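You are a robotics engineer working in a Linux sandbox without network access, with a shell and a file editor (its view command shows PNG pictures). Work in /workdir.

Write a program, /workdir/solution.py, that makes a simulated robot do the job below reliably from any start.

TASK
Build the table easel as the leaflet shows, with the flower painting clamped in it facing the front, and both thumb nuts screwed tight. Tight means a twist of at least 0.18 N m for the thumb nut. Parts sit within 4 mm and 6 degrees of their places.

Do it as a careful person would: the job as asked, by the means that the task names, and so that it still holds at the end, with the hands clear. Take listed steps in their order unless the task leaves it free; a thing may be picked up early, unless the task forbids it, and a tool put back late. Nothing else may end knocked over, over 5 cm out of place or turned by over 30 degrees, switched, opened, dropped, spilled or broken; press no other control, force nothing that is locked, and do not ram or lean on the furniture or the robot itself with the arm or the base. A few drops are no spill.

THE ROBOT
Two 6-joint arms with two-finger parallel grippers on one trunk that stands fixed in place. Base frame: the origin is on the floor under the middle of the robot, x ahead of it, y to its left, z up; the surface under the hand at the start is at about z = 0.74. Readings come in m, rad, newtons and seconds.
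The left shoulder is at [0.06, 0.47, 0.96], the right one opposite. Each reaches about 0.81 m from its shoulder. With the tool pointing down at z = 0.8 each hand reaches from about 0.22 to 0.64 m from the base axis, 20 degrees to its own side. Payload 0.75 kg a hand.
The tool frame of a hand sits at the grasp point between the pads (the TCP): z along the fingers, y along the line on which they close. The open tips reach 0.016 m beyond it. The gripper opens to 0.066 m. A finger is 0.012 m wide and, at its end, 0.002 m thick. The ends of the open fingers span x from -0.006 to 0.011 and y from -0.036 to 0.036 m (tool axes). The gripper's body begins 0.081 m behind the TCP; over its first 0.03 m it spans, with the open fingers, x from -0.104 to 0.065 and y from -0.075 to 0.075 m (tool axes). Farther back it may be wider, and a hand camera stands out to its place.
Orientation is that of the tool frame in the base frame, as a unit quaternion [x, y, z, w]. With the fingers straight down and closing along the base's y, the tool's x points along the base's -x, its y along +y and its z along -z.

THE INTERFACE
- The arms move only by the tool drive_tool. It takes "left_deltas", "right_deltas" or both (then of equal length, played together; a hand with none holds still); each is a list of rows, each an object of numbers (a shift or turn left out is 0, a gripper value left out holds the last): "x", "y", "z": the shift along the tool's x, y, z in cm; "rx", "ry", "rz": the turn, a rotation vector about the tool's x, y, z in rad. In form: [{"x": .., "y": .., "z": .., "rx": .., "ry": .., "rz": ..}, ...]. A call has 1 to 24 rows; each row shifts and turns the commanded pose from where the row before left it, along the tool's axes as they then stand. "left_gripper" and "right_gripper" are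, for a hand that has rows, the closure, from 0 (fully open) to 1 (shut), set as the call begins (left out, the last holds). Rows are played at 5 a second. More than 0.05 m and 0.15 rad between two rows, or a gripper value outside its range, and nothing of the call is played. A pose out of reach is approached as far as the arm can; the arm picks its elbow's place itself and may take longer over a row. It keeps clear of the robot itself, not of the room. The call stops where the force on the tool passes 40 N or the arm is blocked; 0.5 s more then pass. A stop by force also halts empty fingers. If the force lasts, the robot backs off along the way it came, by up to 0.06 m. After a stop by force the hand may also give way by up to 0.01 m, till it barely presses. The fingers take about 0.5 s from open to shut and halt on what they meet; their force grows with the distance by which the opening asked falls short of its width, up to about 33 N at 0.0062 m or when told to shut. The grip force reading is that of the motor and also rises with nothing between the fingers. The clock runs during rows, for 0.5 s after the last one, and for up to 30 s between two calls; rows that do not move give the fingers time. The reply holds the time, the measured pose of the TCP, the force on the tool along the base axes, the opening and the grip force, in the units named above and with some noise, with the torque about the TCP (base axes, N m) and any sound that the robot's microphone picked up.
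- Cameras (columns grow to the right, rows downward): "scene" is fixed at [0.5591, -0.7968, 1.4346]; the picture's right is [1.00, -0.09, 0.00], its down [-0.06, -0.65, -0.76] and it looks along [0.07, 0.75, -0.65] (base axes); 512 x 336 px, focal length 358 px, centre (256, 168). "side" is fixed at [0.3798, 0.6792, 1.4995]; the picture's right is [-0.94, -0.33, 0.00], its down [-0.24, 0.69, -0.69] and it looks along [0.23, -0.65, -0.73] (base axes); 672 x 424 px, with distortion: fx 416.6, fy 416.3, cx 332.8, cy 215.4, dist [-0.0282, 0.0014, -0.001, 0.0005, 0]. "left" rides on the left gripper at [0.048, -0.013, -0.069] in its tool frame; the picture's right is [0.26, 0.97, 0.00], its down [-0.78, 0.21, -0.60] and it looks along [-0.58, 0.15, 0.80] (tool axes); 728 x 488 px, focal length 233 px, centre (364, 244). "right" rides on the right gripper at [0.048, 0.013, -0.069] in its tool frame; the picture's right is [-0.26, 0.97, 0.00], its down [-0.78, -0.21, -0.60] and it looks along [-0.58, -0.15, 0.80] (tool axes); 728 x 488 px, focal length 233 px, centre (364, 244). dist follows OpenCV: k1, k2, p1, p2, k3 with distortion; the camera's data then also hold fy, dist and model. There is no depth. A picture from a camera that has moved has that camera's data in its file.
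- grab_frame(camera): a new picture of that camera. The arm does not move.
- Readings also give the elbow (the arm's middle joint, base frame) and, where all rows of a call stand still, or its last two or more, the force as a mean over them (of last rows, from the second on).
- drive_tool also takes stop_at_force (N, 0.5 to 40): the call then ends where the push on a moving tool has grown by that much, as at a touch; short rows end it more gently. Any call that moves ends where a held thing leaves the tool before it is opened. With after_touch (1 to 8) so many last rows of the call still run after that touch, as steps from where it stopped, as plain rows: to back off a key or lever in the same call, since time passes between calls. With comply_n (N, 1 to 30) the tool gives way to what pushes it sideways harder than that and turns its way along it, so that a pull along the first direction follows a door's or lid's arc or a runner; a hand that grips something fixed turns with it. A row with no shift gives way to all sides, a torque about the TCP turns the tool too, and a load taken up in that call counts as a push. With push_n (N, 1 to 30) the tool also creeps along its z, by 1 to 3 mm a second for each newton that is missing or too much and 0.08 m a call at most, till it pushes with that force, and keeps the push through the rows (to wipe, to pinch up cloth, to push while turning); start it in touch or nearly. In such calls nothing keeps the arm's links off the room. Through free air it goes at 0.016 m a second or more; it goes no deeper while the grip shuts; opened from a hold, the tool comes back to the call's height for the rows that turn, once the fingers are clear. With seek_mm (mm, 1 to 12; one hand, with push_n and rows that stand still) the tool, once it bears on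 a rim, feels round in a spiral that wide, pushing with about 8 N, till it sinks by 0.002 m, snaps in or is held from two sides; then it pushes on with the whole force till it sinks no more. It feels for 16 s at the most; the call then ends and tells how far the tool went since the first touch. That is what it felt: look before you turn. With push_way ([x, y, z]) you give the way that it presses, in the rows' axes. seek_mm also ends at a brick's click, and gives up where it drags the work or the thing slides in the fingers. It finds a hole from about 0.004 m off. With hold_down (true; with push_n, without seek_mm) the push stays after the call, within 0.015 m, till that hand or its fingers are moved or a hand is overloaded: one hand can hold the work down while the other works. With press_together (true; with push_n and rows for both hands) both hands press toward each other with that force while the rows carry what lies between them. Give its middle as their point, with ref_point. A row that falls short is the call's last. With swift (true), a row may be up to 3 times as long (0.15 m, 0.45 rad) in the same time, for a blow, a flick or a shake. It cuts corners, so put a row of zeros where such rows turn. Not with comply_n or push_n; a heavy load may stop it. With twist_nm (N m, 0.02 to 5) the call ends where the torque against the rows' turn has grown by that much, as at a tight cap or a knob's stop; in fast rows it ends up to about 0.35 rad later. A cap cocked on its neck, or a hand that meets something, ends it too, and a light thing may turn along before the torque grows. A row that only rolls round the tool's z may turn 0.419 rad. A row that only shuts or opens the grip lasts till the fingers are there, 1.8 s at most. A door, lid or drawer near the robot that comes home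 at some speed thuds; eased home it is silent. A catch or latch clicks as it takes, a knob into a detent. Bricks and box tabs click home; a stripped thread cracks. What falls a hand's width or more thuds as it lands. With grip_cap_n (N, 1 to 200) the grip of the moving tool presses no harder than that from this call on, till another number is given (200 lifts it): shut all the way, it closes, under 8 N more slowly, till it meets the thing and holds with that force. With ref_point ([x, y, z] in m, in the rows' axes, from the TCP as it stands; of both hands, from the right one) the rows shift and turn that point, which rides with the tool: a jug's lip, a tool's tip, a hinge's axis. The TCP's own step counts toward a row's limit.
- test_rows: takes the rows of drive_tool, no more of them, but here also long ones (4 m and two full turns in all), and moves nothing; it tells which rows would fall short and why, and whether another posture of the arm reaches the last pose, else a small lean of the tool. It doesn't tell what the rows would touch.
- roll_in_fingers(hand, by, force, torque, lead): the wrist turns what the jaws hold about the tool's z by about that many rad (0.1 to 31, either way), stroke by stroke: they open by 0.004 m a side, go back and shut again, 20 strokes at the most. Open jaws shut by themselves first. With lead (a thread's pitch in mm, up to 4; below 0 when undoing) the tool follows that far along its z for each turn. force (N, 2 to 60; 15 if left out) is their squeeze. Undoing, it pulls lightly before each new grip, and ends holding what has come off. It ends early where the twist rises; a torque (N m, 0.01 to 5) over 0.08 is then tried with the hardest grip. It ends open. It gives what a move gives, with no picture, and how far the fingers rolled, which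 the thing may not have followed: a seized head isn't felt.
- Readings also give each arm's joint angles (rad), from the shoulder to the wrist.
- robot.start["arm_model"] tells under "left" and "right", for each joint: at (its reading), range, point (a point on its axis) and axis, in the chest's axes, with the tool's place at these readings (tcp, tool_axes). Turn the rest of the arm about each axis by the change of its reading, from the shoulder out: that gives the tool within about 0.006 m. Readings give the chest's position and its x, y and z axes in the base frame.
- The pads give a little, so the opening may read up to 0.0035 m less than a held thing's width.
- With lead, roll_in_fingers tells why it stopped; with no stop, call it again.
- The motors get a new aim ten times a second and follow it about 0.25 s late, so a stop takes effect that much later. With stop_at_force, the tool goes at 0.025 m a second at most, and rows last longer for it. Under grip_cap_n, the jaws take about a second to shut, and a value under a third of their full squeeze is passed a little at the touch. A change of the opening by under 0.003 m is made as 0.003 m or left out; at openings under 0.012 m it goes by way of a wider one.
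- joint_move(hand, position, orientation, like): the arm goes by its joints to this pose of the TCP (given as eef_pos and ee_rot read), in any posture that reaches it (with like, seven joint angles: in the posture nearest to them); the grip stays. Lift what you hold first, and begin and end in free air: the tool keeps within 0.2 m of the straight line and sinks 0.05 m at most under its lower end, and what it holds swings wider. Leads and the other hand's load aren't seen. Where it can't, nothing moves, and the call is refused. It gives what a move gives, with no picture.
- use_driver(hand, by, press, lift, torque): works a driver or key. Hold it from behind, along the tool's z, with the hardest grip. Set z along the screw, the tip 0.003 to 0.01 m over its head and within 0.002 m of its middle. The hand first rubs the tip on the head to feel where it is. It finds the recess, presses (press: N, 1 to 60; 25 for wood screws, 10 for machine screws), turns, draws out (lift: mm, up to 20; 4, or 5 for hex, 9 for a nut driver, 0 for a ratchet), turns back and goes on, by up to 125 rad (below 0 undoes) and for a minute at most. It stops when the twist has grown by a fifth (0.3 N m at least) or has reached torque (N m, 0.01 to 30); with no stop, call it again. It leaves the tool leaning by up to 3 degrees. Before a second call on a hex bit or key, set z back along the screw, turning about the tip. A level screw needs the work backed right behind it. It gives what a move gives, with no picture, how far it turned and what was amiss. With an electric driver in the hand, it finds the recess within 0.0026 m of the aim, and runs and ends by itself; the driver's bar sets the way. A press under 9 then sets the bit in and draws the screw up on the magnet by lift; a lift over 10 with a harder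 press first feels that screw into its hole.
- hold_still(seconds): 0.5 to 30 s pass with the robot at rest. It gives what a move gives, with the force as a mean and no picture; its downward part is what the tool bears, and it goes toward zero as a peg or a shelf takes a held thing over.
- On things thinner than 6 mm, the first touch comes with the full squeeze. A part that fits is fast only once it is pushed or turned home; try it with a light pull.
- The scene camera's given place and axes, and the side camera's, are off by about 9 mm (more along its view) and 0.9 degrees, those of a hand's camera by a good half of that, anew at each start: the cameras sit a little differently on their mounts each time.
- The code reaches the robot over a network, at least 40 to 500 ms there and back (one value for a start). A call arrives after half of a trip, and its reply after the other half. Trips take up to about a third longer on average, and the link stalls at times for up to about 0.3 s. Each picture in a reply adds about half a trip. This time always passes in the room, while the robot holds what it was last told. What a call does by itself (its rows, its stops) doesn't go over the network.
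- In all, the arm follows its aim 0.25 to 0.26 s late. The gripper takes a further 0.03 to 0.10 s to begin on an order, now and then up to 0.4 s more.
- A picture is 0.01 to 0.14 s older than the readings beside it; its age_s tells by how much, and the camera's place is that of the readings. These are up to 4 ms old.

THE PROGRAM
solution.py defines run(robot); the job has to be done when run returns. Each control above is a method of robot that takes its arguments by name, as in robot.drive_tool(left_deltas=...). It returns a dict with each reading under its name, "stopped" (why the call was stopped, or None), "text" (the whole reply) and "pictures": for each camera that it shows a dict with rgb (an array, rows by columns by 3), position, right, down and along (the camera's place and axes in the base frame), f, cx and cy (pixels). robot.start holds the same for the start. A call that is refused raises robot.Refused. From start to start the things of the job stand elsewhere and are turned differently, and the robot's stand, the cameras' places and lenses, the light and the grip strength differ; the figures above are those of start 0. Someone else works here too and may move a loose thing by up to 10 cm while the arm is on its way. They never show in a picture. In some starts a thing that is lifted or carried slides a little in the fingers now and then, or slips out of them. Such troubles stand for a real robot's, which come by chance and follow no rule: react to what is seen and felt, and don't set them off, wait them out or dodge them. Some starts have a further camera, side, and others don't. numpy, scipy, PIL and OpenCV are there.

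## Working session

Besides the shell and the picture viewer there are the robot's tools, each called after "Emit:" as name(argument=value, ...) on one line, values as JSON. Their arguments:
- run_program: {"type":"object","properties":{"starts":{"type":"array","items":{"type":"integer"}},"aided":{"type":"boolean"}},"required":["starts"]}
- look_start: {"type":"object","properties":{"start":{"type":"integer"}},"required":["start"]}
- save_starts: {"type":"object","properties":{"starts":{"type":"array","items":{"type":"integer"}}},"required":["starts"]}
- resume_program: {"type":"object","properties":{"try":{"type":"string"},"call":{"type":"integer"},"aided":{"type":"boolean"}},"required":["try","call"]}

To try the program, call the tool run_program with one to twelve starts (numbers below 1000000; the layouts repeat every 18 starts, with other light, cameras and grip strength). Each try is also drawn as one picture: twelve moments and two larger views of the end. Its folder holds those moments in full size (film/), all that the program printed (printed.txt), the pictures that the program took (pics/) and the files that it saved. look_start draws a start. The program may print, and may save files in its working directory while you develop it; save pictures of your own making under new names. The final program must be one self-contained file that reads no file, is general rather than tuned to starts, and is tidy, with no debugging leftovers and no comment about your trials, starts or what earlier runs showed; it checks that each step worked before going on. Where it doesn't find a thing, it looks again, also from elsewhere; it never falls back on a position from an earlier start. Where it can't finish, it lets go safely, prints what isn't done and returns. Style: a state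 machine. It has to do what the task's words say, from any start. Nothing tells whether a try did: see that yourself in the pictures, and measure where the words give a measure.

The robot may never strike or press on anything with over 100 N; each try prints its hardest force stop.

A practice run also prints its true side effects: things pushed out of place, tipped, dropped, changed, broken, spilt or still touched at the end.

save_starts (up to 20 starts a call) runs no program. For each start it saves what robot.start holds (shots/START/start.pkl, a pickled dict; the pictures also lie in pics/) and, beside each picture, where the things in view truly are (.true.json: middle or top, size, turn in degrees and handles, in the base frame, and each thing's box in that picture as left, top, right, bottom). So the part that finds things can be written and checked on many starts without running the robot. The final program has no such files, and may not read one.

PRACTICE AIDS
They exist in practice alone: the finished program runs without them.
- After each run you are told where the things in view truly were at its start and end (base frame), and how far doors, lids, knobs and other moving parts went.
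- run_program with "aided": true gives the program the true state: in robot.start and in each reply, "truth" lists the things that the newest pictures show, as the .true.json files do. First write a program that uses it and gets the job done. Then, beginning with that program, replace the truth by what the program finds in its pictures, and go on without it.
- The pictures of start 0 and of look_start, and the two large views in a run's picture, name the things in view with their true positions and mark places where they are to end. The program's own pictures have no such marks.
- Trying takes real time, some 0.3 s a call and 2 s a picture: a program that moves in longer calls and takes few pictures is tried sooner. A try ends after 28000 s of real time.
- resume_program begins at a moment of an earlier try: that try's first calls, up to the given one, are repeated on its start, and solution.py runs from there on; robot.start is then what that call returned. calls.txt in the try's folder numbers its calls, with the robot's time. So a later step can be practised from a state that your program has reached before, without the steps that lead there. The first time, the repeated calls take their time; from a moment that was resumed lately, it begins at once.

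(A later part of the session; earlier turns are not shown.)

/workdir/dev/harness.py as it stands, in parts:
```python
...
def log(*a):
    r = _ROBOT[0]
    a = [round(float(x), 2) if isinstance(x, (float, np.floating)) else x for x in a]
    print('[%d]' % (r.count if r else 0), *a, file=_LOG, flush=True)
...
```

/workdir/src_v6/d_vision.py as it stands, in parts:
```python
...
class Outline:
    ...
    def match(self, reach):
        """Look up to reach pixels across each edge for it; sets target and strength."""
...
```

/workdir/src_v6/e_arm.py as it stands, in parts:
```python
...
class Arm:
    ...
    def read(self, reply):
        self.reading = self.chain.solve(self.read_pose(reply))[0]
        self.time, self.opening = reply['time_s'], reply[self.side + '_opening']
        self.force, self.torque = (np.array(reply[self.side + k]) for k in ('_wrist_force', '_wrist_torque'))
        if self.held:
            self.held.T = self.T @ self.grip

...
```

```bash
cd /workdir; grep -n "== \|TROUBLE" runs/058_start319/log.txt | sed -n 18,50p | tr '\n' ';'; echo; awk '/== spot3/{f=1} f{print} /== seek3/{if(++n>1)exit}' runs/058_start319/log.txt | cut -c1-190 | head -120
```

```text
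106:[164] == release0 t=438;107:[166] == check0 t=443;109:[173] == choose1 t=463;110:[173] == spot1 t=463;112:[179] == choose1 t=475;114:[179] == take1 t=475;122:[192] == carry1 t=501;126:[197] == align1 t=521;129:[205] == enter1 t=528;139:[215] == insert1 t=540;148:[225] == release1 t=553;149:[227] == check1 t=558;151:[233] == choose2 t=574;152:[233] == spot2 t=574;154:[238] == choose2 t=584;156:[238] == take2 t=584;163:[253] == carry2 t=616;167:[261] == align2 t=647;170:[268] == enter2 t=652;177:[275] == insert2 t=661;184:[284] == release2 t=673;185:[286] == check2 t=677;187:[293] == choose3 t=702;188:[293] == see_pin3 t=702;191:[298] == choose3 t=723;192:[298] == spot3 t=723;194:[303] == choose3 t=734;196:[303] == take3 t=734;203:[318] == carry3 t=781;207:[324] == align3 t=805;211:[335] == enter3 t=815;238:[366] == insert3 t=852;249:[378] TROUBLE the easel is not where it was;
[298] == spot3 t=723
[302] spot stop pin 0.94 [ 0.1 -0.4  0.9] 0.68
[303] == choose3 t=734
[303] plan stop pin right 13.87 13.61 0 [ 0.  0. 27.] [-0.   0.9 -0.5  1.   0.  -0.   0.  -0.5 -0.9]
[303] == take3 t=734
[306]   confirm [0.0, 0.9]
[306] reach stop pin 0.9 [-0.7 -1.  -0.3] [-0.2  0.2  0.7 -0.3 -0.3  0.2]
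[309]   confirm [0.0, 0.88]
[309] reach stop pin 0.88 [ 0.1 -0.4 -0.3] [-0.4 -0.3 -1.1 -0.1  0.1 -0. ]
[316] at grasp [-0.6 -3.  -2.1  0.2 -0.1  0.1]
[317] shut 11.5 28.5
[318] == carry3 t=781
[319] glance 0.83 [-0.4  1.  -0.6]
[319] carry 2.98 31 [ 30.9  54.8  64.6  71.1  40.7 -29.9]
[319] raised 2
[324] == align3 t=805
[326] see [ 3.5 -1.8 42.6  0.7  1.3 -0.1] ba82/394 up70/104 up83/200 st75/9 st75/55 11.7
[331] see [ 0.5 -0.3 24.7 -0.7 -0.8  0. ] ba83/394 up64/125 up80/200 st72/8 st75/42 11.7
[334] see [ 0.3  0.1 24.6 -0.4 -0.   0.5] ba84/384 up66/124 up81/200 st72/8 st75/37 11.5
[335] == enter3 t=815
[336]   in 22.4 [-1.9  0.6 23.3  0.1 -0.1  0.2] [-5.  -1.7  1.5] [0. 0. 0.]
[337]   in 21.3 [-1.3  0.5 22.3  0.   0.   0.1] [-5.  -1.9  0.5] [0. 0. 0.]
[338]   in 20.3 [-0.5  0.2 20.4  0.1 -0.1  0.1] [-6.  -2.3  1.6] [0. 0. 0.]
[339]   in 18.4 [-0.2 -0.4 18.7  0.1 -0.1  0.1] [-5.2 -2.9  0.8] [0. 0. 0.]
[340]   in 16.7 [ 0.4  0.4 16.4  0.1 -0.  -0.2] [-3.3 -3.   1.8] [0. 0. 0.]
[341]   in 14.4 [ 0.3  0.7 15.5  0.2 -0.1 -0.2] [-6.9 -5.6  2.6] [ 0.1 -0.1 -0.1]
[342]   in 12.5 [ 0.5  0.4 13.8  0.3  0.3  0. ] [-7.6 -4.2  2.8] [ 0.1 -0.2 -0.1]
[344] see [ 0.1 -0.4 16.3 -0.6 -0.3 -0.3] ba84/388 up71/143 up79/200 st73/20 st69/49 11.7
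[346]   in 23.1 [-0.1  0.  23.6  0.1  0.2  0.1] [-6.  -2.7  1.4] [ 0. -0. -0.]
[347]   in 21.6 [ 0.6 -0.3 21.4  0.1  0.2 -0.2] [-5.2 -2.   1.3] [ 0. -0. -0.]
[348]   in 19.4 [-0.9 -0.4 20.2  0.1  0.2 -0.2] [-5.2 -3.2  1.9] [ 0. -0. -0.]
[349]   in 18.2 [-0.2 -0.4 18.  -0.2  0.1 -0.1] [-5.7 -3.6  1.8] [ 0. -0. -0.]
[350]   in 16.0 [-0.2 -0.1 16.9  0.4 -0.1  0.1] [-8.8 -6.2  2.7] [ 0. -0. -0.]
[351]   in 14.9 [-0.3 -0.1 16.   0.1  0.1  0.1] [-8.4 -6.1  2.6] [ 0. -0. -0.]
[352]   in 13.0 [ 0.1 -0.6 13.4  0.  -0.1  0.3] [-8.3 -6.   2. ] [ 0. -0. -0.]
[354] see [ 0.2 -0.5 16.3 -1.3 -0.5  0.2] ba86/387 up65/143 up74/200 st70/21 st71/53 11.5
[356]   in 23.2 [-1.2  0.8 23.5  0.2  0.2 -0.1] [-4.3 -2.   1.3] [ 0. -0. -0.]
[357]   in 21.5 [-0.1  0.2 21.2  0.   0.1  0.1] [-5.6 -2.9  1.1] [ 0. -0. -0.]
[358]   in 19.2 [ 0.2 -0.6 19.3  0.   0.1  0. ] [-5.6 -3.   2. ] [ 0. -0. -0.]
[359]   in 17.3 [-0.5 -0.4 17.9 -0.  -0.   0.2] [-7.5 -5.2  2.1] [ 0. -0. -0.]
[360]   in 15.9 [-0.8  0.6 17.5  0.2  0.4  0. ] [-8.3 -5.4  1.1] [ 0.1 -0.2  0.4]
[361]   in 14.5 [-1.   1.  15.9  0.3  0.4 -0.1] [-8.4 -4.9  1.9] [ 0.4 -0.7  1. ]
[362]   in 12.9 [-0.7  0.7 14.8  0.2  0.2 -0.1] [-9.7 -4.8  2.2] [ 0.5 -1.   1.2]
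[363]   in 11.8 [-0.8  0.6 14.7  0.2  0.2 -0.1] [-7.9 -4.6  2. ] [ 0.6 -1.1  1.4]
[364]   in 11.7 [-0.8  0.6 14.4  0.2  0.2 -0.1] [-8.1 -3.9  2.1] [ 0.6 -1.1  1.4]
[366] see [-1.6  1.9 14.7  0.3 -0.2  0.1] ba63/389 up61/136 up77/200 st88/23 st39/58 11.7
[366] == insert3 t=852
[368]   in 10.7 [-0.8  1.6 12.8  0.2  0.3 -0.1] [-6.8 -3.4  0.8] [ 1.  -1.8  1.7]
[369]   in 9.8 [-0.6  1.7 12.2  0.2  0.4 -0.2] [-8.9 -4.9  1.7] [ 1.1 -2.   1.4]
[370]   in 9.2 [-0.6  1.6 12.   0.3  0.3 -0.1] [-8.4 -4.9  1.6] [ 1.1 -2.1  1.1]
[371]   in 9.0 [-0.2  1.6 10.8  0.3  0.2 -0.2] [-8.7 -4.6  2.3] [ 1.1 -2.1  0.8]
[372]   in 7.8 [-0.2  1.6  9.9  0.3  0.2 -0.2] [-8.9 -5.9  1.5] [ 1.1 -2.2  0.6]
[373]   in 6.9 [-0.1  1.4  8.8  0.2  0.3 -0.3] [-9.6 -5.9  2.2] [ 1.1 -2.   0.4]
[374]   in 5.8 [-0.3  1.4  8.5  0.2  0.3 -0.3] [-9.7 -4.7  3.1] [ 1.1 -2.   0.5]
[375]   in 5.5 [-0.1  1.4  7.   0.2  0.2 -0.3] [-8.2 -5.8  1.7] [ 1.  -2.   0.3]
[376]   in 4.0 [-0.4  1.7  5.6  0.2  0.2 -0.5] [-9.6 -5.3  2.2] [ 1.2 -2.3  0.5]
[378] see [-2.4  6.3  6.   0.2  0.8 -0.2] ba9/384 up69/158 up4/200 st55/33 st73/53 12.3
[378] TROUBLE the easel is not where it was
[379] == recover3 t=866
[381] see [-4.7  8.1  8.1  1.   2.8 -0.4] ba20/387 up67/158 up1/200 st72/47 st71/57 12.3
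[381] TROUBLE the easel is not where it was
[382] == recover3 t=866
[382] == release3 t=866
[384] == check3 t=877
[386] locate stop pin -1 0.04 79 [ 2.1 -0.7  9.1  0.5  1.5  0.1]
[396] locate stop pin -1 0.05 57 [ 0.8  2.3 -1.2 -2.1  0.8  0.1]
[396] locate stop pin -1 0.04 78 [ 0.6 -1.6  6.6  1.7  0.3 -0. ]
[396] locate stop pin -1 0.05 90 [-0.   1.  10.9 -0.8 -0.   0.1]
[396] locate stop pin -1 0.04 95 [ 0.1 -0.6 13.7  0.6 -0.9  0.1]
[399] TROUBLE the stop pin is not in its place
[399] == recover3 t=928
[402] sight [0.83]
[402] easel [583.8  58.2 740.    0.   -0.2  31.8] [-0.1 -1.1 -1.1 -0.3  0.1 -0.1]
[403] == choose3 t=936
[403] == seek3 t=936
[407] seek stop pin [ 518.4 -440.5  746.3] ba87 pa96 up78 le98 cl96 he98 ra131 st0 th86 th77
[408] == choose3 t=948
[408] == seek3 t=948
```

```bash
cd /workdir; python - <<'E'
import cv2,numpy as np
d='runs/058_start319/'
ims=[cv2.imread(d+f+'.jpg') for f in ['0334_see','0354_see','0366_see','0378_see']]
w=960
cv2.imwrite('v/a.png',np.vstack([cv2.resize(im,(w,int(im.shape[0]*w/im.shape[1])),interpolation=cv2.INTER_AREA) for im in ims]))
E
grep -n "easel\|drag" runs/058_start319/log.txt | head -20 | cut -c1-160
```

```text
45:[77] drag left [  -1.5   44.5   44.4  110.7 -105.6   44.3] [-35.3   6.1   0.    0.    0.   22. ]
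52:[89] dragged [-21.7  10.9   0.4  -0.2   0.1  14. ]
53:[90] dragged [-29.6  13.1   0.2  -0.1   0.2  19.8]
54:[91] dragged [-32.1  13.3  -0.   -0.1   0.3  22.4]
55:[92] dragged [-32.7  11.6   0.   -0.1   0.4  23.7]
56:[93] dragged [-33.1   8.3   0.5  -0.3   0.4  24.4]
57:[94] dragged [-34.1   6.3   0.8  -0.7   0.4  24.5]
58:[95] dragged [-34.6   5.7   1.3  -0.7   0.3  24.5]
60:[101] easel [572.5  54.9 740.3  -0.   -0.   26.2] [ 2.4  0.8 -1.3  0.7 -0.5  1.5]
249:[378] TROUBLE the easel is not where it was
252:[381] TROUBLE the easel is not where it was
264:[402] easel [583.8  58.2 740.    0.   -0.2  31.8] [-0.1 -1.1 -1.1 -0.3  0.1 -0.1]
```

View /workdir/v/a.png

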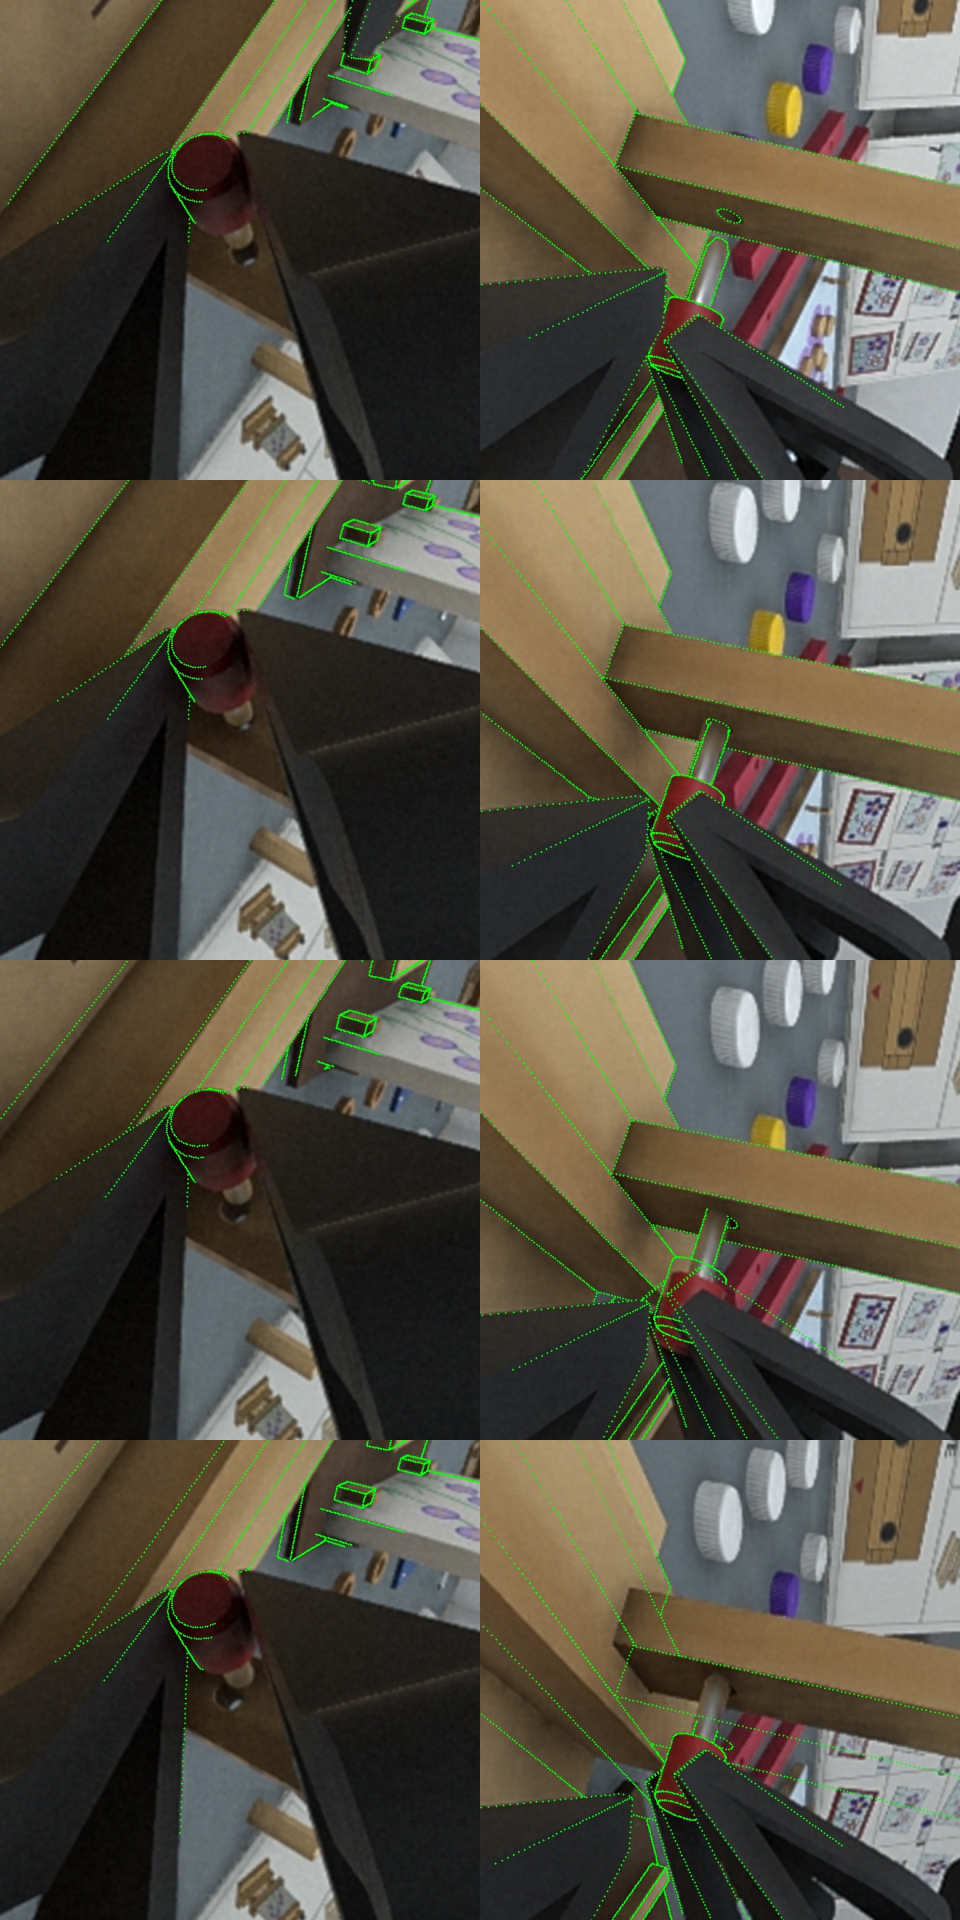

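```bash
cd /workdir; cat > dev/u41.py <<'E'
import re,glob,sys,numpy as np
from collections import defaultdict
rows=defaultdict(list)
for d in sorted(glob.glob('runs/04[5-9]*_start*')+glob.glob('runs/05*_start*')+glob.glob('runs/06*_start*')):
    try: L=open(d+'/log.txt').read().split('\n')
    except: continue
    name=None; st=''; sees=[]
    for l in L:
        m=re.match(r'\[\d+\] plan (.*?) (left|right) ',l)
        if m: name=m[1]
        m=re.match(r'\[\d+\] == (\w+?)\d',l)
        if m:
            if st=='enter' and sees: rows[name].append((d[5:],m[1],sees))
            st=m[1]; sees=[]
        m=re.match(r'\[\d+\] see \[(.*?)\] (.*)',l)
        if m and st=='enter': sees.append((np.array(m[1].split(),float),m[2]))
for name,R in rows.items():
    ok=[r for r in R if r[1]=='insert']
    lat=np.array([np.hypot(*r[2][-1][0][:2]) for r in ok])
    print(name,len(R),'tries',np.bincount([min(len(r[2]),8) for r in R]),'lateral pct',np.percentile(lat,[50,90,97,100]).round(1))
    if name in('stop pin',):
        for r,l in sorted(zip(ok,lat),key=lambda x:-x[1])[:8]: print('   ',r[0],len(r[2]),r[2][-1])
        print('   missed:',np.sort([s[0][2] for r in R for s in r[2][:-1]]))
        print('   in:',np.percentile([r[2][-1][0][2] for r in ok],[0,10,50,90,100]))
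E
python dev/u41.py
```

```text
upright 125 tries [  0 106  10   2   0   5   0   0   2] lateral pct [0.5 1.4 2.4 3. ]
stop pin 121 tries [ 0 86 15  9  2  1  0  2  6] lateral pct [0.6 1.1 1.3 2.5]
    058_start319 3 (array([-1.6,  1.9, 14.7,  0.3, -0.2,  0.1]), 'ba63/389 up61/136 up77/200 st88/23 st39/58 11.7')
    047_start3 5 (array([ 1.3,  1.3, 13.2,  0.1,  0. ,  0.2]), 'ba78/362 up60/185 up86/281 st46/78 11.6')
    050_start110 3 (array([ 1.3,  0.3, 14.1,  0.4, -0.3,  0.3]), 'ba84/330 up75/139 up83/281 st73/73 st78/57 11.8')
    058_start313 4 (array([ 0.1, -1.3, 14.2, -0.7, -0.6,  0.3]), 'ba83/340 up87/389 up75/9 st56/88 11.6')
    050_start105 1 (array([ 1. , -0.8, 13.7,  0.2, -1.1,  0.1]), 'ba89/311 up93/281 up64/62 st77/76 11.5')
    050_start110 2 (array([ 1.1, -0.5, 13.4,  0.5, -1. ,  0. ]), 'ba92/334 up94/327 up62/5 st59/74 11.5')
    056_start219 2 (array([ 0.8, -0.9, 13.4, -0. , -0.6,  0.3]), 'ba91/353 up94/254 up70/81 st62/71 11.5')
    050_start103 1 (array([ 1. , -0.6, 13.6, -0.7, -1.3, -0.3]), 'ba84/297 up86/326 st46/57 11.5')
   missed: [15.5 15.5 15.6 15.8 16.1 16.3 16.3 16.3 16.3 16.4 16.4 16.4 16.4 16.4
 16.4 16.5 16.5 16.5 16.6 16.7 16.7 16.7 16.8 16.8 16.9 17.  17.  17.2
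 17.5 17.6 17.6 17.7 17.7 17.7 17.7 17.7 17.8 17.8 17.8 17.8 17.9 17.9
 17.9 17.9 17.9 17.9 18.  18.  18.  18.  18.  18.1 18.1 18.1 18.1 18.1
 18.1 18.1 18.1 18.1 18.1 18.2 18.2 18.2 18.2 18.2 18.2 18.2 18.2 18.3
 18.3 18.3 18.3 18.4 18.5 18.5 18.7 18.7 18.8 18.8 19.1 20.3 22.7 23.5
 24.1 24.1 24.2 24.3 24.3 24.4 24.4 24.4 24.6 24.7 24.8 24.8 24.8 24.8
 24.9 24.9 24.9 25.  25.  25.  25.  25.2 25.4 25.4 25.5 25.6 25.7 25.8
 25.9 26.5 26.5 26.9 27.3]
   in: [11.9  12.67 13.8  14.73 15.5 ]
ledge 61 tries [ 0 58  2  0  0  0  0  0  1] lateral pct [0.4 1.  1.7 3.6]
painting 55 tries [ 0 49  5  0  0  1] lateral pct [1.3 2.2 2.6 3.1]
clamp 56 tries [ 0 55  1] lateral pct [0.5 1.7 1.8 2.2]
head rail 55 tries [ 0 46  7  1  0  0  1] lateral pct [0.7 1.4 1.9 2.2]
thumb nut 110 tries [  0 101   7   0   0   0   1   1] lateral pct [0.4 0.9 1.2 2.1]
None 1 tries [0 0 0 0 0 0 0 0 1] lateral pct [1.6 1.6 1.6 1.6]
```

```bash
cd /workdir; sed -n 1,250p src/g_search.py
```

```text
# ---------------------------------------------------------------- finding things

CELL = 2.5 * MM
AREA = np.stack(np.meshgrid(np.arange(0.25, 0.85, CELL), np.arange(-0.65, 0.65, CELL), indexing='ij'), axis=-1)


def likeness(colours, material):
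    """From 0 to 1: how much each colour looks like a material."""
    r, g, b = np.moveaxis(colours + 1, -1, 0)
    light, warm, red = (r + g + b) / 3, (r - b) / (r + b), (r - g) / (r + g)
    grey = ramp(np.abs(warm), 0.15, 0.08) * ramp(np.abs(red), 0.12, 0.06)
    brown = ramp(warm, 0.08, 0.16) * ramp(red, 0.3, 0.24) * ramp(red, 0.0, 0.04)
    if material == WOOD:
        return brown * ramp(light, 62, 85)
    if material == BOARD:
        return brown * (0.6 + 0.4 * ramp(light, 110, 80))
    if material == RED:
        return ramp(red, 0.25, 0.38)
    if material == KNOB:
        return grey * ramp(light, 110, 78)
    return ramp(warm, 0.2, 0.13) * ramp(light, 125, 150)


def cover(view, solids, grow=3):
    """A mask of the pixels that (pose, solid) pairs take up."""
    mask = np.zeros(view.rgb.shape[:2], np.uint8)
    for T, solid in solids:
        pixels, depth = view.project(apply(T, solid.corners))
        if depth.min() > 0:
            cv2.fillConvexPoly(mask, cv2.convexHull(np.clip(pixels, -2e4, 2e4).round().astype(np.int32)), 1)
    return cv2.dilate(mask, np.ones((grow, grow), np.uint8)) > 0


def visible(view, points, bodies, slack=1 * MM):
    """Which points are in a view with no body or gripper in front of them."""
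    pixels, depth = view.project(points)
    sight = points - view.T[:3, 3]
    far = cast(bodies + view.grippers(), view.T[:3, 3], unit(sight))[0]
    return (depth > 0.03) & view.inside(pixels, 8) & (far > np.linalg.norm(sight, axis=1) - slack)


def plan_view(views, material, z, bodies):
    """Over the table at height z: above 0 where the views agree on a material, as far as no known body hides it."""
    total, count = np.zeros(AREA.shape[:2]), np.zeros(AREA.shape[:2])
    for view in views:
        free = ~cover(view, [(b.T, s) for b in bodies + view.grippers() for s in b.shape.solids
                             if material == BOARD or s.material != BOARD])
        vote = free * (2.3 * likeness(view.colours(), material) - 1.3)
        pixels, depth = view.project(np.dstack([AREA, np.full(AREA.shape[:2], z)]))
        weight = view.inside(pixels) * (depth > 0.03) / (0.02 + depth ** 2)
        seen = sample(np.dstack([vote, 0.15 + 0.85 * free]).astype(np.float32), pixels)
        total, count = total + weight * seen[..., 0], count + weight * seen[..., 1]
    return np.clip(total / (count + 1), -1, 1).astype(np.float32)


def footprint(half, yaw, rim):
    """For the cells about a turned rectangle's middle, how far each lies beyond its sides."""
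    steps = np.arange(-int(norm(half + rim) / CELL), int(norm(half + rim) / CELL) + 1) * CELL
    return np.abs(np.stack(np.meshgrid(steps, steps, indexing='ij'), axis=-1) @ about(2, yaw)[:2, :2]) - half


def around(points, margin):
    """A mask of the table's cells within a margin of some points' hull."""
    a = np.arange(12) * np.pi / 6
    walls = ConvexHull(np.vstack(np.atleast_2d(points)[:, None, :2] + margin * np.c_[np.cos(a), np.sin(a)])).equations
    return (AREA @ walls[:, :2].T + walls[:, 2]).max(-1) < 0


def guesses(part, rest, views, world, area):
    """Groups of poses (xy, turn) in which the part's footprint fills a patch of its colour, the likeliest first."""
    own = np.vstack([apply(rest, s.corners) for s in part.shape.solids if s.material == part.material])
    lowest, half = apply(rest, part.shape.corners)[:, 2].min(), np.ptp(own, axis=0)[:2] / 2
    offset = (apply(rest, (part.shape.low + part.shape.high) / 2) - (own.min(0) + own.max(0)) / 2)[:2]
    height = 6 * MM + max((own[:, 2].min() + 2 * own[:, 2].max()) / 3, own[:, 2].max() - 10 * MM) - lowest
    heights = [8 * MM] if part.material == BOARD else [height, height / 2] if height > 60 * MM else [height]
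    others, small = [p for p in world.known() if p is not part], half.max() < 20 * MM
    plan = np.min([plan_view(views, part.material, TABLE_Z + h, others) for h in heights], axis=0)
    if small:  # it shows apart from view to view if it lies on the bare table and not on a board
        plan = np.maximum(plan, plan_view(views, part.material, TABLE_Z + height - 7 * MM, others))
    rim = np.clip(0.6 * half.min(), 5 * MM, 12 * MM)
    yaws = [0] if small else np.arange(0, np.pi, 4 * DEG)
    scores = []
    for yaw in yaws:
        out = footprint(half, yaw, rim)
        inside, ring = out.max(-1) <= 0, (out.max(-1) > CELL) & (out.max(-1) < rim + CELL)
        ends = ring & (out[..., half.argmax()] > CELL)
        full, beyond = (cv2.filter2D(plan, -1, kernel.astype(np.float32), borderType=cv2.BORDER_CONSTANT) for kernel in
                        (inside / inside.sum(), 0.5 * ring / ring.sum() + 0.15 * ends / max(ends.sum(), 1)))
        scores.append(np.where(full > 0.05, full - beyond, -1))
    score, which = np.where(area, np.max(scores, axis=0), -1), np.argmax(scores, axis=0)
    turns = np.arange(part.halves) * np.pi if not small else np.arange(1 if abs(rest[2, 2]) > 0.9 else 8) * np.pi / 4
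    places = []
    for _ in range(5 if len(turns) > 2 else 8):
        cell = np.unravel_index(score.argmax(), score.shape)
        if score[cell] < 0.25:
            break
        places.append([(AREA[cell] + about(2, yaw)[:2, :2] @ offset, about(2, yaw) @ rest[:3, :3])
                       for yaw in yaws[which[cell]] + np.array(turns)])
        score[np.linalg.norm(AREA - AREA[cell], axis=-1) < max(25 * MM, 0.3 * half.max())] = -1
    return places


def jitter(views, exact=0):
    """The slack that the arms' readings leave to the cameras; the first few views are taken as exact."""
    return [Slack([view], (0.6, 0.12)) for view in views[exact:]]


def refit(part, views, world, sigma, wide=False, exact=0):
    """Fit one part, within sigma along and about the room's axes. Gives the share of its edges that was found."""
    poses, bodies = [v.T for v in views], world.known()
    if wide:
        hunt(views, Slack([part], sigma, pose(part.middle())), bodies)
    share, points = fit(views, [part], [Slack([part], sigma, pose(part.middle()))] + jitter(views, exact), bodies)[part]
    for view, T in zip(views, poses):
        view.T = T
    return share


def filled(part, views, world):
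    """How much the part's faces, where they should show, have its colour."""
    values = []
    for view in views:
        own = np.vstack([s.corners for s in part.shape.solids if s.material == part.material])
        mix = np.random.default_rng(0).dirichlet(np.full(len(own), 1.5 / len(own)), 150)
        pixels, depth = view.project(apply(part.T, mix @ own * 0.85 + own.mean(0) * 0.15))
        pixels, bodies = pixels[view.inside(pixels) & (depth > 0.02)], world.known() + view.grippers()
        _, _, material, which = cast(bodies, view.T[:3, 3], view.rays(pixels))
        pixels = pixels[(which == bodies.index(part)) & (material == part.material)].round().astype(int)
        values.extend(likeness(view.rgb[pixels[:, 1], pixels[:, 0]] * view.gain, part.material))
    return np.sum(values) / (len(values) + 3)


def confirm(part, view, world, sigma):
    """Fit a part near where it is believed to be, and say from 0 to 1 how sure it is to be there.

    Where its edges do not show but its colour does, it is left as it was.
    """
    before = part.T
    results = [(0.5 * ramp(filled(part, [view], world), 0.1, 0.35) * (part.material == KNOB), before)]
    for wide in (False, True):
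        if max(r[0] for r in results) < 0.8:
            part.T = before
            share = refit(part, [view], world, sigma, wide, 1) * min(1, 0.6 + filled(part, [view], world))
            results.append(((share - 0.05 * wide) * (norm(gap(part.T, before)[:3]) < 12 * MM), part.T))
    log('  confirm', [round(float(r[0]), 2) for r in results])  # dev
    match, part.T = max(results, key=lambda r: r[0])
    return match


def spilt(part, views, world):
    """From 0 to 1: how far the patch of colour that the part lies in reaches beyond it and its like."""
    values = []
    for view in views:
        own = cover(view, [(part.T, s) for s in part.shape.solids], 1)
        known = cover(view, [(b.T, s) for b in world.known() for s in b.shape.solids if s.material == part.material], 7)
        patches = cv2.connectedComponents((likeness(view.colours(), part.material) > 0.5).astype(np.uint8))[1]
        beyond = np.isin(patches, patches[own & (patches > 0)]) & ~known
        values.append(min(beyond.sum() / (own.sum() + 1), 1))
    return np.mean(values)


def bored(upright, height, views, world):
    """How much darker the upright's faces are so many mm above its foot than just beside that, from 0 to 1."""
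    values = []
    for view in views:
        face = 7.1 * np.sign(apply(inv(upright.T), view.T[:3, 3])[0])
        points = apply(upright.T, np.array([(face, 0, height + z) for z in (-11, 11, *range(-4, 5))]) * MM)
        if visible(view, points, world.known()).all():
            light = sample(view.image, view.project(points)[0][None])[0, :, 0]
            values.append(1 - light[2:].min() / (light[:2].min() + 1))
    return max(values, default=0.0)


def holed(nut, height, views, world):
    """Whether the nut's face so many mm above its foot has a hole in it; None if the views do not show that face."""
    circle = np.exp(1j * np.arange(8) * np.pi / 4)
    spots = np.r_[8.5 * circle, 2.5 * circle, 0]
    points = apply(nut.T, np.c_[spots.real, spots.imag, np.full(len(spots), height)] * MM)
    values = []
    for view in views:
        facing = unit(view.T[:3, 3] - points[-1]) @ unit(points[-1] - nut.middle())
        if facing > 0.25 and visible(view, points, world.known(), 3 * MM).all():
            light = sample(view.image, view.project(points)[0][None])[0, :, 0]
            values.append(light[8:].min() / (np.percentile(light[:8], 25) + 1))
    log('  holed', height, np.round(values, 2).tolist())  # dev
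    return bool(min(values) < 0.55) if values else None


def judge(part, views, world, sigma=(5, 5, 3, 3, 3, 4)):
    """Fit a part that is about in place in the nearest views. Gives from 0 to 1 how well it then matches them."""
    close = list(islice((v for v in sorted(views, key=lambda v: norm(v.T[:3, 3] - part.middle()))
                         if shown(v, part, world) > 0.5), 3))
    if not close:
        return 0.0
    share = refit(part, close, world, sigma, wide=True) * min(1, 0.3 + filled(part, close, world))
    if part.material == RED and share > 0.3:
        share *= 1 - 0.7 * spilt(part, close, world)
    if part in world.nuts and share > 0.3:
        below, above = (holed(part, height, close, world) for height in (0, 17))
        if above or below is False:
            part.T = part.T @ pose(Z * 17 * MM) @ OVERTURNED
            share = refit(part, close, world, sigma) * min(1, 0.3 + filled(part, close, world))
        share += 0.15 * bool(below or above)
    if part in world.uprights:
        share *= 0.5 + 0.5 * ramp(bored(part, 67, close, world) - bored(part, 232 - 67, close, world), -0.3, 0.3)
    return 0.0 if part not in world.boards and world.overlaps(part) else share


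def search(part, views, world, area, hint=None, least=0.45):
    """Look for a part in some views and set its pose, None if it is not there. Says whether it was found."""
    results = [(0.0, 0.0, None)]

    def weigh(odd, *sigma):
        results.append((judge(part, views, world, *sigma) - odd, odd, part.T))
        results.sort(key=lambda r: -r[0])

    if hint is not None:
        part.T = hint
        weigh(-0.35 if part in world.boards else -0.05, (3, 3, 2, 2, 2, 2))
    for rest in part.rests:
        part.T = None
        for group in guesses(part, rest, views, world, area) if results[0][0] < 0.8 else ():
            for xy, R in group if results[0][0] < 0.88 else ():
                world.lay(part, xy, R)
                weigh(0.15 * (part in world.nuts and rest is not part.rests[0]))
    for worth, odd, part.T in results[:2] if results[0][0] < 0.88 else ():
        if part.T is not None and part not in world.boards:
            weigh(odd + 0.05, (4, 4, 3, 12, 12, 4))
    part.worth = results[0][0]  # dev
    part.hunches = [T[:3, 3] for worth, _, T in results if worth > 0.25]
    part.T = results[0][2] if results[0][0] > least else None
    return part.T is not None


def blind_spot(views, area, likely):
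    """The place in an area of the table, near a likely point, that the views have shown least from nearby."""
    ground = np.dstack([AREA, np.full(area.shape, TABLE_Z + 0.02)])
    count = np.linalg.norm(AREA - likely[:2], axis=-1) / 0.15
    for view in views:
        free = ~cover(view, [(b.T, s) for b in view.grippers() for s in b.shape.solids], 15)
        pixels, depth = view.project(ground)
        good = ramp(depth, 0.35, 0.2) * ramp(unit(view.T[:3, 3] - ground)[..., 2], 0.5, 0.85) * (depth > 0.03)
        count += good * view.inside(pixels, 30) * sample(free.astype(np.uint8), pixels)
    gaps = cv2.GaussianBlur(area * np.exp(-count), (0, 0), 0.03 / CELL) * area
    return ground[np.unravel_index(gaps.argmax(), gaps.shape)]


def painted(painting, face, views, world):
```

```bash
cd /workdir; cat > dev/u42.py <<'E'
import re,glob,sys,numpy as np
np.set_printoptions(precision=2,suppress=True,linewidth=200)
R=[]
for d in sorted(glob.glob('runs/04[5-9]*_start*')+glob.glob('runs/05*_start*')+glob.glob('runs/06*_start*')):
    try: L=open(d+'/log.txt').read().split('\n')
    except: continue
    name=None; st=''; cur=None
    for l in L:
        m=re.match(r'\[\d+\] plan (.*?) (left|right) .*\[(.*?)\]$',l)
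        if m: name=m[1]; arm=m[2]; ax=np.array(m[3].split(),float)
        m=re.match(r'\[\d+\] shut (\S+) (\S+)',l)
        if m: f=float(m[2])
        m=re.match(r'\[\d+\] == (\w+?)(\d+)',l)
        if m:
            st=m[1]
            if st=='enter' and name=='stop pin': cur=dict(d=d[5:],arm=arm,step=m[2],f=f,ins=[],sees=[],later=[]); R.append(cur)
            elif st!='insert': cur=None
        m=re.match(r'\[\d+\] +in \S+ \[(.*?)\]',l)
        if m and cur and st=='enter' and not cur['sees']: cur['ins'].append(np.array(m[1].split(),float))
        m=re.match(r'\[\d+\] see \[(.*?)\]',l)
        if m and cur: cur['sees' if st=='enter' else 'later'].append(np.array(m[1].split(),float))
ok=[r for r in R if len(r['sees'])==1]; bad=[r for r in R if len(r['sees'])>1]
def at(r): return min(r['ins'],key=lambda d:abs(d[2]-18.3))[:2]
for a in('left','right'):
    A=[r for r in ok if r['arm']==a]
    print(a,len(A),'mouth',np.mean([at(r) for r in A],0),np.std([at(r) for r in A],0),'in',np.mean([r['sees'][0] for r in A],0),np.std([r['sees'][0] for r in A],0))
    print('  later',np.mean([r['later'][0] for r in A if r['later']],0),np.std([r['later'][0] for r in A if r['later']],0))
for r in bad: print(r['d'],r['arm'],r['step'],r['f'],len(r['sees']),'mouth',at(r),'first',r['sees'][0][:5],' '.join('%.0f'%s[2] for s in r['sees']))
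E
python dev/u42.py
```

```text
left 1 mouth [-0.4  0.8] [0. 0.] in [ 0.2  0.1 13.9  0.3  0.5 -0.2] [0. 0. 0. 0. 0. 0.]
  later [ 0.8  0.   5.9  0.4 -1.2  0.1] [0. 0. 0. 0. 0. 0.]
right 85 mouth [-0.06 -0.01] [0.68 0.63] in [ 0.3  -0.15 13.9  -0.12 -0.52 -0.04] [0.48 0.33 0.75 0.4  0.48 0.26]
  later [ 0.4  -0.14  4.72 -0.19 -0.38 -0.12] [0.42 0.34 1.24 0.41 0.52 0.28]
045_start13 right 2 30.3 2 mouth [-0.4  0.3] first [ 0.4  0.4 15.6 -0.1 -0.3] 16 14
045_start13 right 3 30.0 2 mouth [0.5 1. ] first [-0.6  2.  18.2 -1.4 -0.4] 18 14
045_start14 right 3 20.8 2 mouth [-0.3 -0.1] first [ 0.5  0.1 16.8 -0.3 -0.8] 17 14
045_start15 right 2 23.1 3 mouth [1.2 0.2] first [ 1.   0.4 15.8 -0.5 -1.5] 16 26 13
045_start15 right 3 23.4 4 mouth [0.2 0.6] first [-0.4  2.1 18.3 -1.2 -0.9] 18 18 24 15
045_start18 right 2 32.6 3 mouth [-0.4  0.5] first [-0.4  0.6 17.  -0.1 -0.3] 17 25 13
047_start12 left 2 19.8 7 mouth [ 1.1 -2.2] first [ 0.5 -0.5 17.8 -0.  -0.9] 18 19 25 17 18 25 12
047_start17 right 3 33.1 16 mouth [ 0.3 -0.5] first [ 0.3  2.8 17.9 -0.7 -1.1] 18 18 26 18 18 18 25 18 18 18 24 18 18 18 24 18
047_start17 right 3 33.1 16 mouth [-1.   0.4] first [-1.  -0.1 17.9 -1.6  0.1] 18 18 25 18 18 24 18 18 18 26 18 18 18 25 18 18
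047_start3 right 2 29.9 5 mouth [1.1 1.1] first [-1.4  2.1 18.2  1.3 -1.2] 18 18 25 16 13
047_start8 right 2 32.9 8 mouth [1.6 1.4] first [-0.8  2.8 19.1  1.8 -0. ] 19 25 17 19 19 26 19 13
047_start9 right 2 29.4 3 mouth [-1.1 -1.4] first [-1.1  1.3 25.8  0.8 -0.1] 26 18 14
047_start9 right 3 30.0 3 mouth [0.2 0.1] first [-0.7  2.5 18.3 -1.5 -0.3] 18 18 15
048_start43 right 3 23.4 2 mouth [0.7 0.5] first [ 0.7  0.  16.4 -1.5 -1.1] 16 12
048_start47 right 3 33.3 2 mouth [0.5 0.3] first [ 0.9  0.1 16.4 -0.8 -0.5] 16 12
048_start52 right 3 25.5 2 mouth [-0.   0.1] first [ 1.  -0.1 16.3 -0.8 -0.1] 16 14
050_start100 right 2 33.5 8 mouth [ 1.2 -0.9] first [ 0.9 -0.2 16.4  0.5 -0.6] 16 25 16 18 16 27 18 14
050_start102 right 3 32.4 10 mouth [-1.2 -0.4] first [ 0.6  0.1 16.7 -1.2 -0.8] 17 24 18 25 18 25 18 17 24 15
050_start103 right 3 28.0 10 mouth [0.1 0. ] first [-0.7  1.9 18.1 -0.4 -0.9] 18 17 25 16 27 18 25 18 20 18
050_start104 right 2 33.0 2 mouth [-0.5 -0.6] first [ 0.3 -0.1 15.5  0.6 -1. ] 16 14
050_start104 right 3 33.4 7 mouth [-0.1 -0.6] first [ 0.1  1.8 18.1 -1.  -0.6] 18 16 18 25 18 17 12
050_start106 right 3 23.0 2 mouth [-0.2  0.5] first [-1.7  0.7 18.3 -1.1  0.5] 18 13
050_start108 right 2 33.6 3 mouth [-0.2  0.1] first [ 0.8 -0.  16.4  0.4 -1.1] 16 24 14
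050_start110 right 2 25.1 2 mouth [-0.9  0.2] first [-0.7  1.9 18.2  0.7 -0.6] 18 13
050_start110 right 3 25.2 3 mouth [ 0.9 -1.2] first [ 1.   0.4 16.1 -0.2 -0.8] 16 25 14
050_start111 right 2 33.2 3 mouth [-0.9 -0.1] first [ 1.6  0.1 16.7  0.3 -0.1] 17 24 15
056_start112 right 3 27.9 3 mouth [2.3 1. ] first [ 2.6 -2.9 23.5 -1.2 -0.7] 24 23 14
056_start113 right 3 27.8 2 mouth [ 0.3 -0.7] first [ 0.3  2.9 18.  -1.6 -0.3] 18 13
056_start125 right 2 33.3 2 mouth [0.1 0.3] first [-0.7  1.6 18.4  1.3 -0.7] 18 13
056_start200 right 2 31.3 2 mouth [-1.6 -0.2] first [ 1.2 -0.1 16.4  0.3 -0.7] 16 12
056_start219 right 2 33.2 2 mouth [-0.5 -1.2] first [-1.5  0.4 26.5 -0.  -0.2] 26 13
057_start307 right 3 25.3 2 mouth [-0.6  0.8] first [ 0.   2.4 18.5 -1.9 -0.4] 18 14
058_start313 right 2 33.3 4 mouth [2.2 0.2] first [ 0.3  0.2 16.3  0.  -0.1] 16 17 25 14
058_start314 right 3 28.6 2 mouth [ 0.7 -1.2] first [-0.4 -0.7 26.5 -0.2  0.4] 26 12
058_start319 right 3 28.5 3 mouth [-0.2 -0.4] first [ 0.1 -0.4 16.3 -0.6 -0.3] 16 16 15
```

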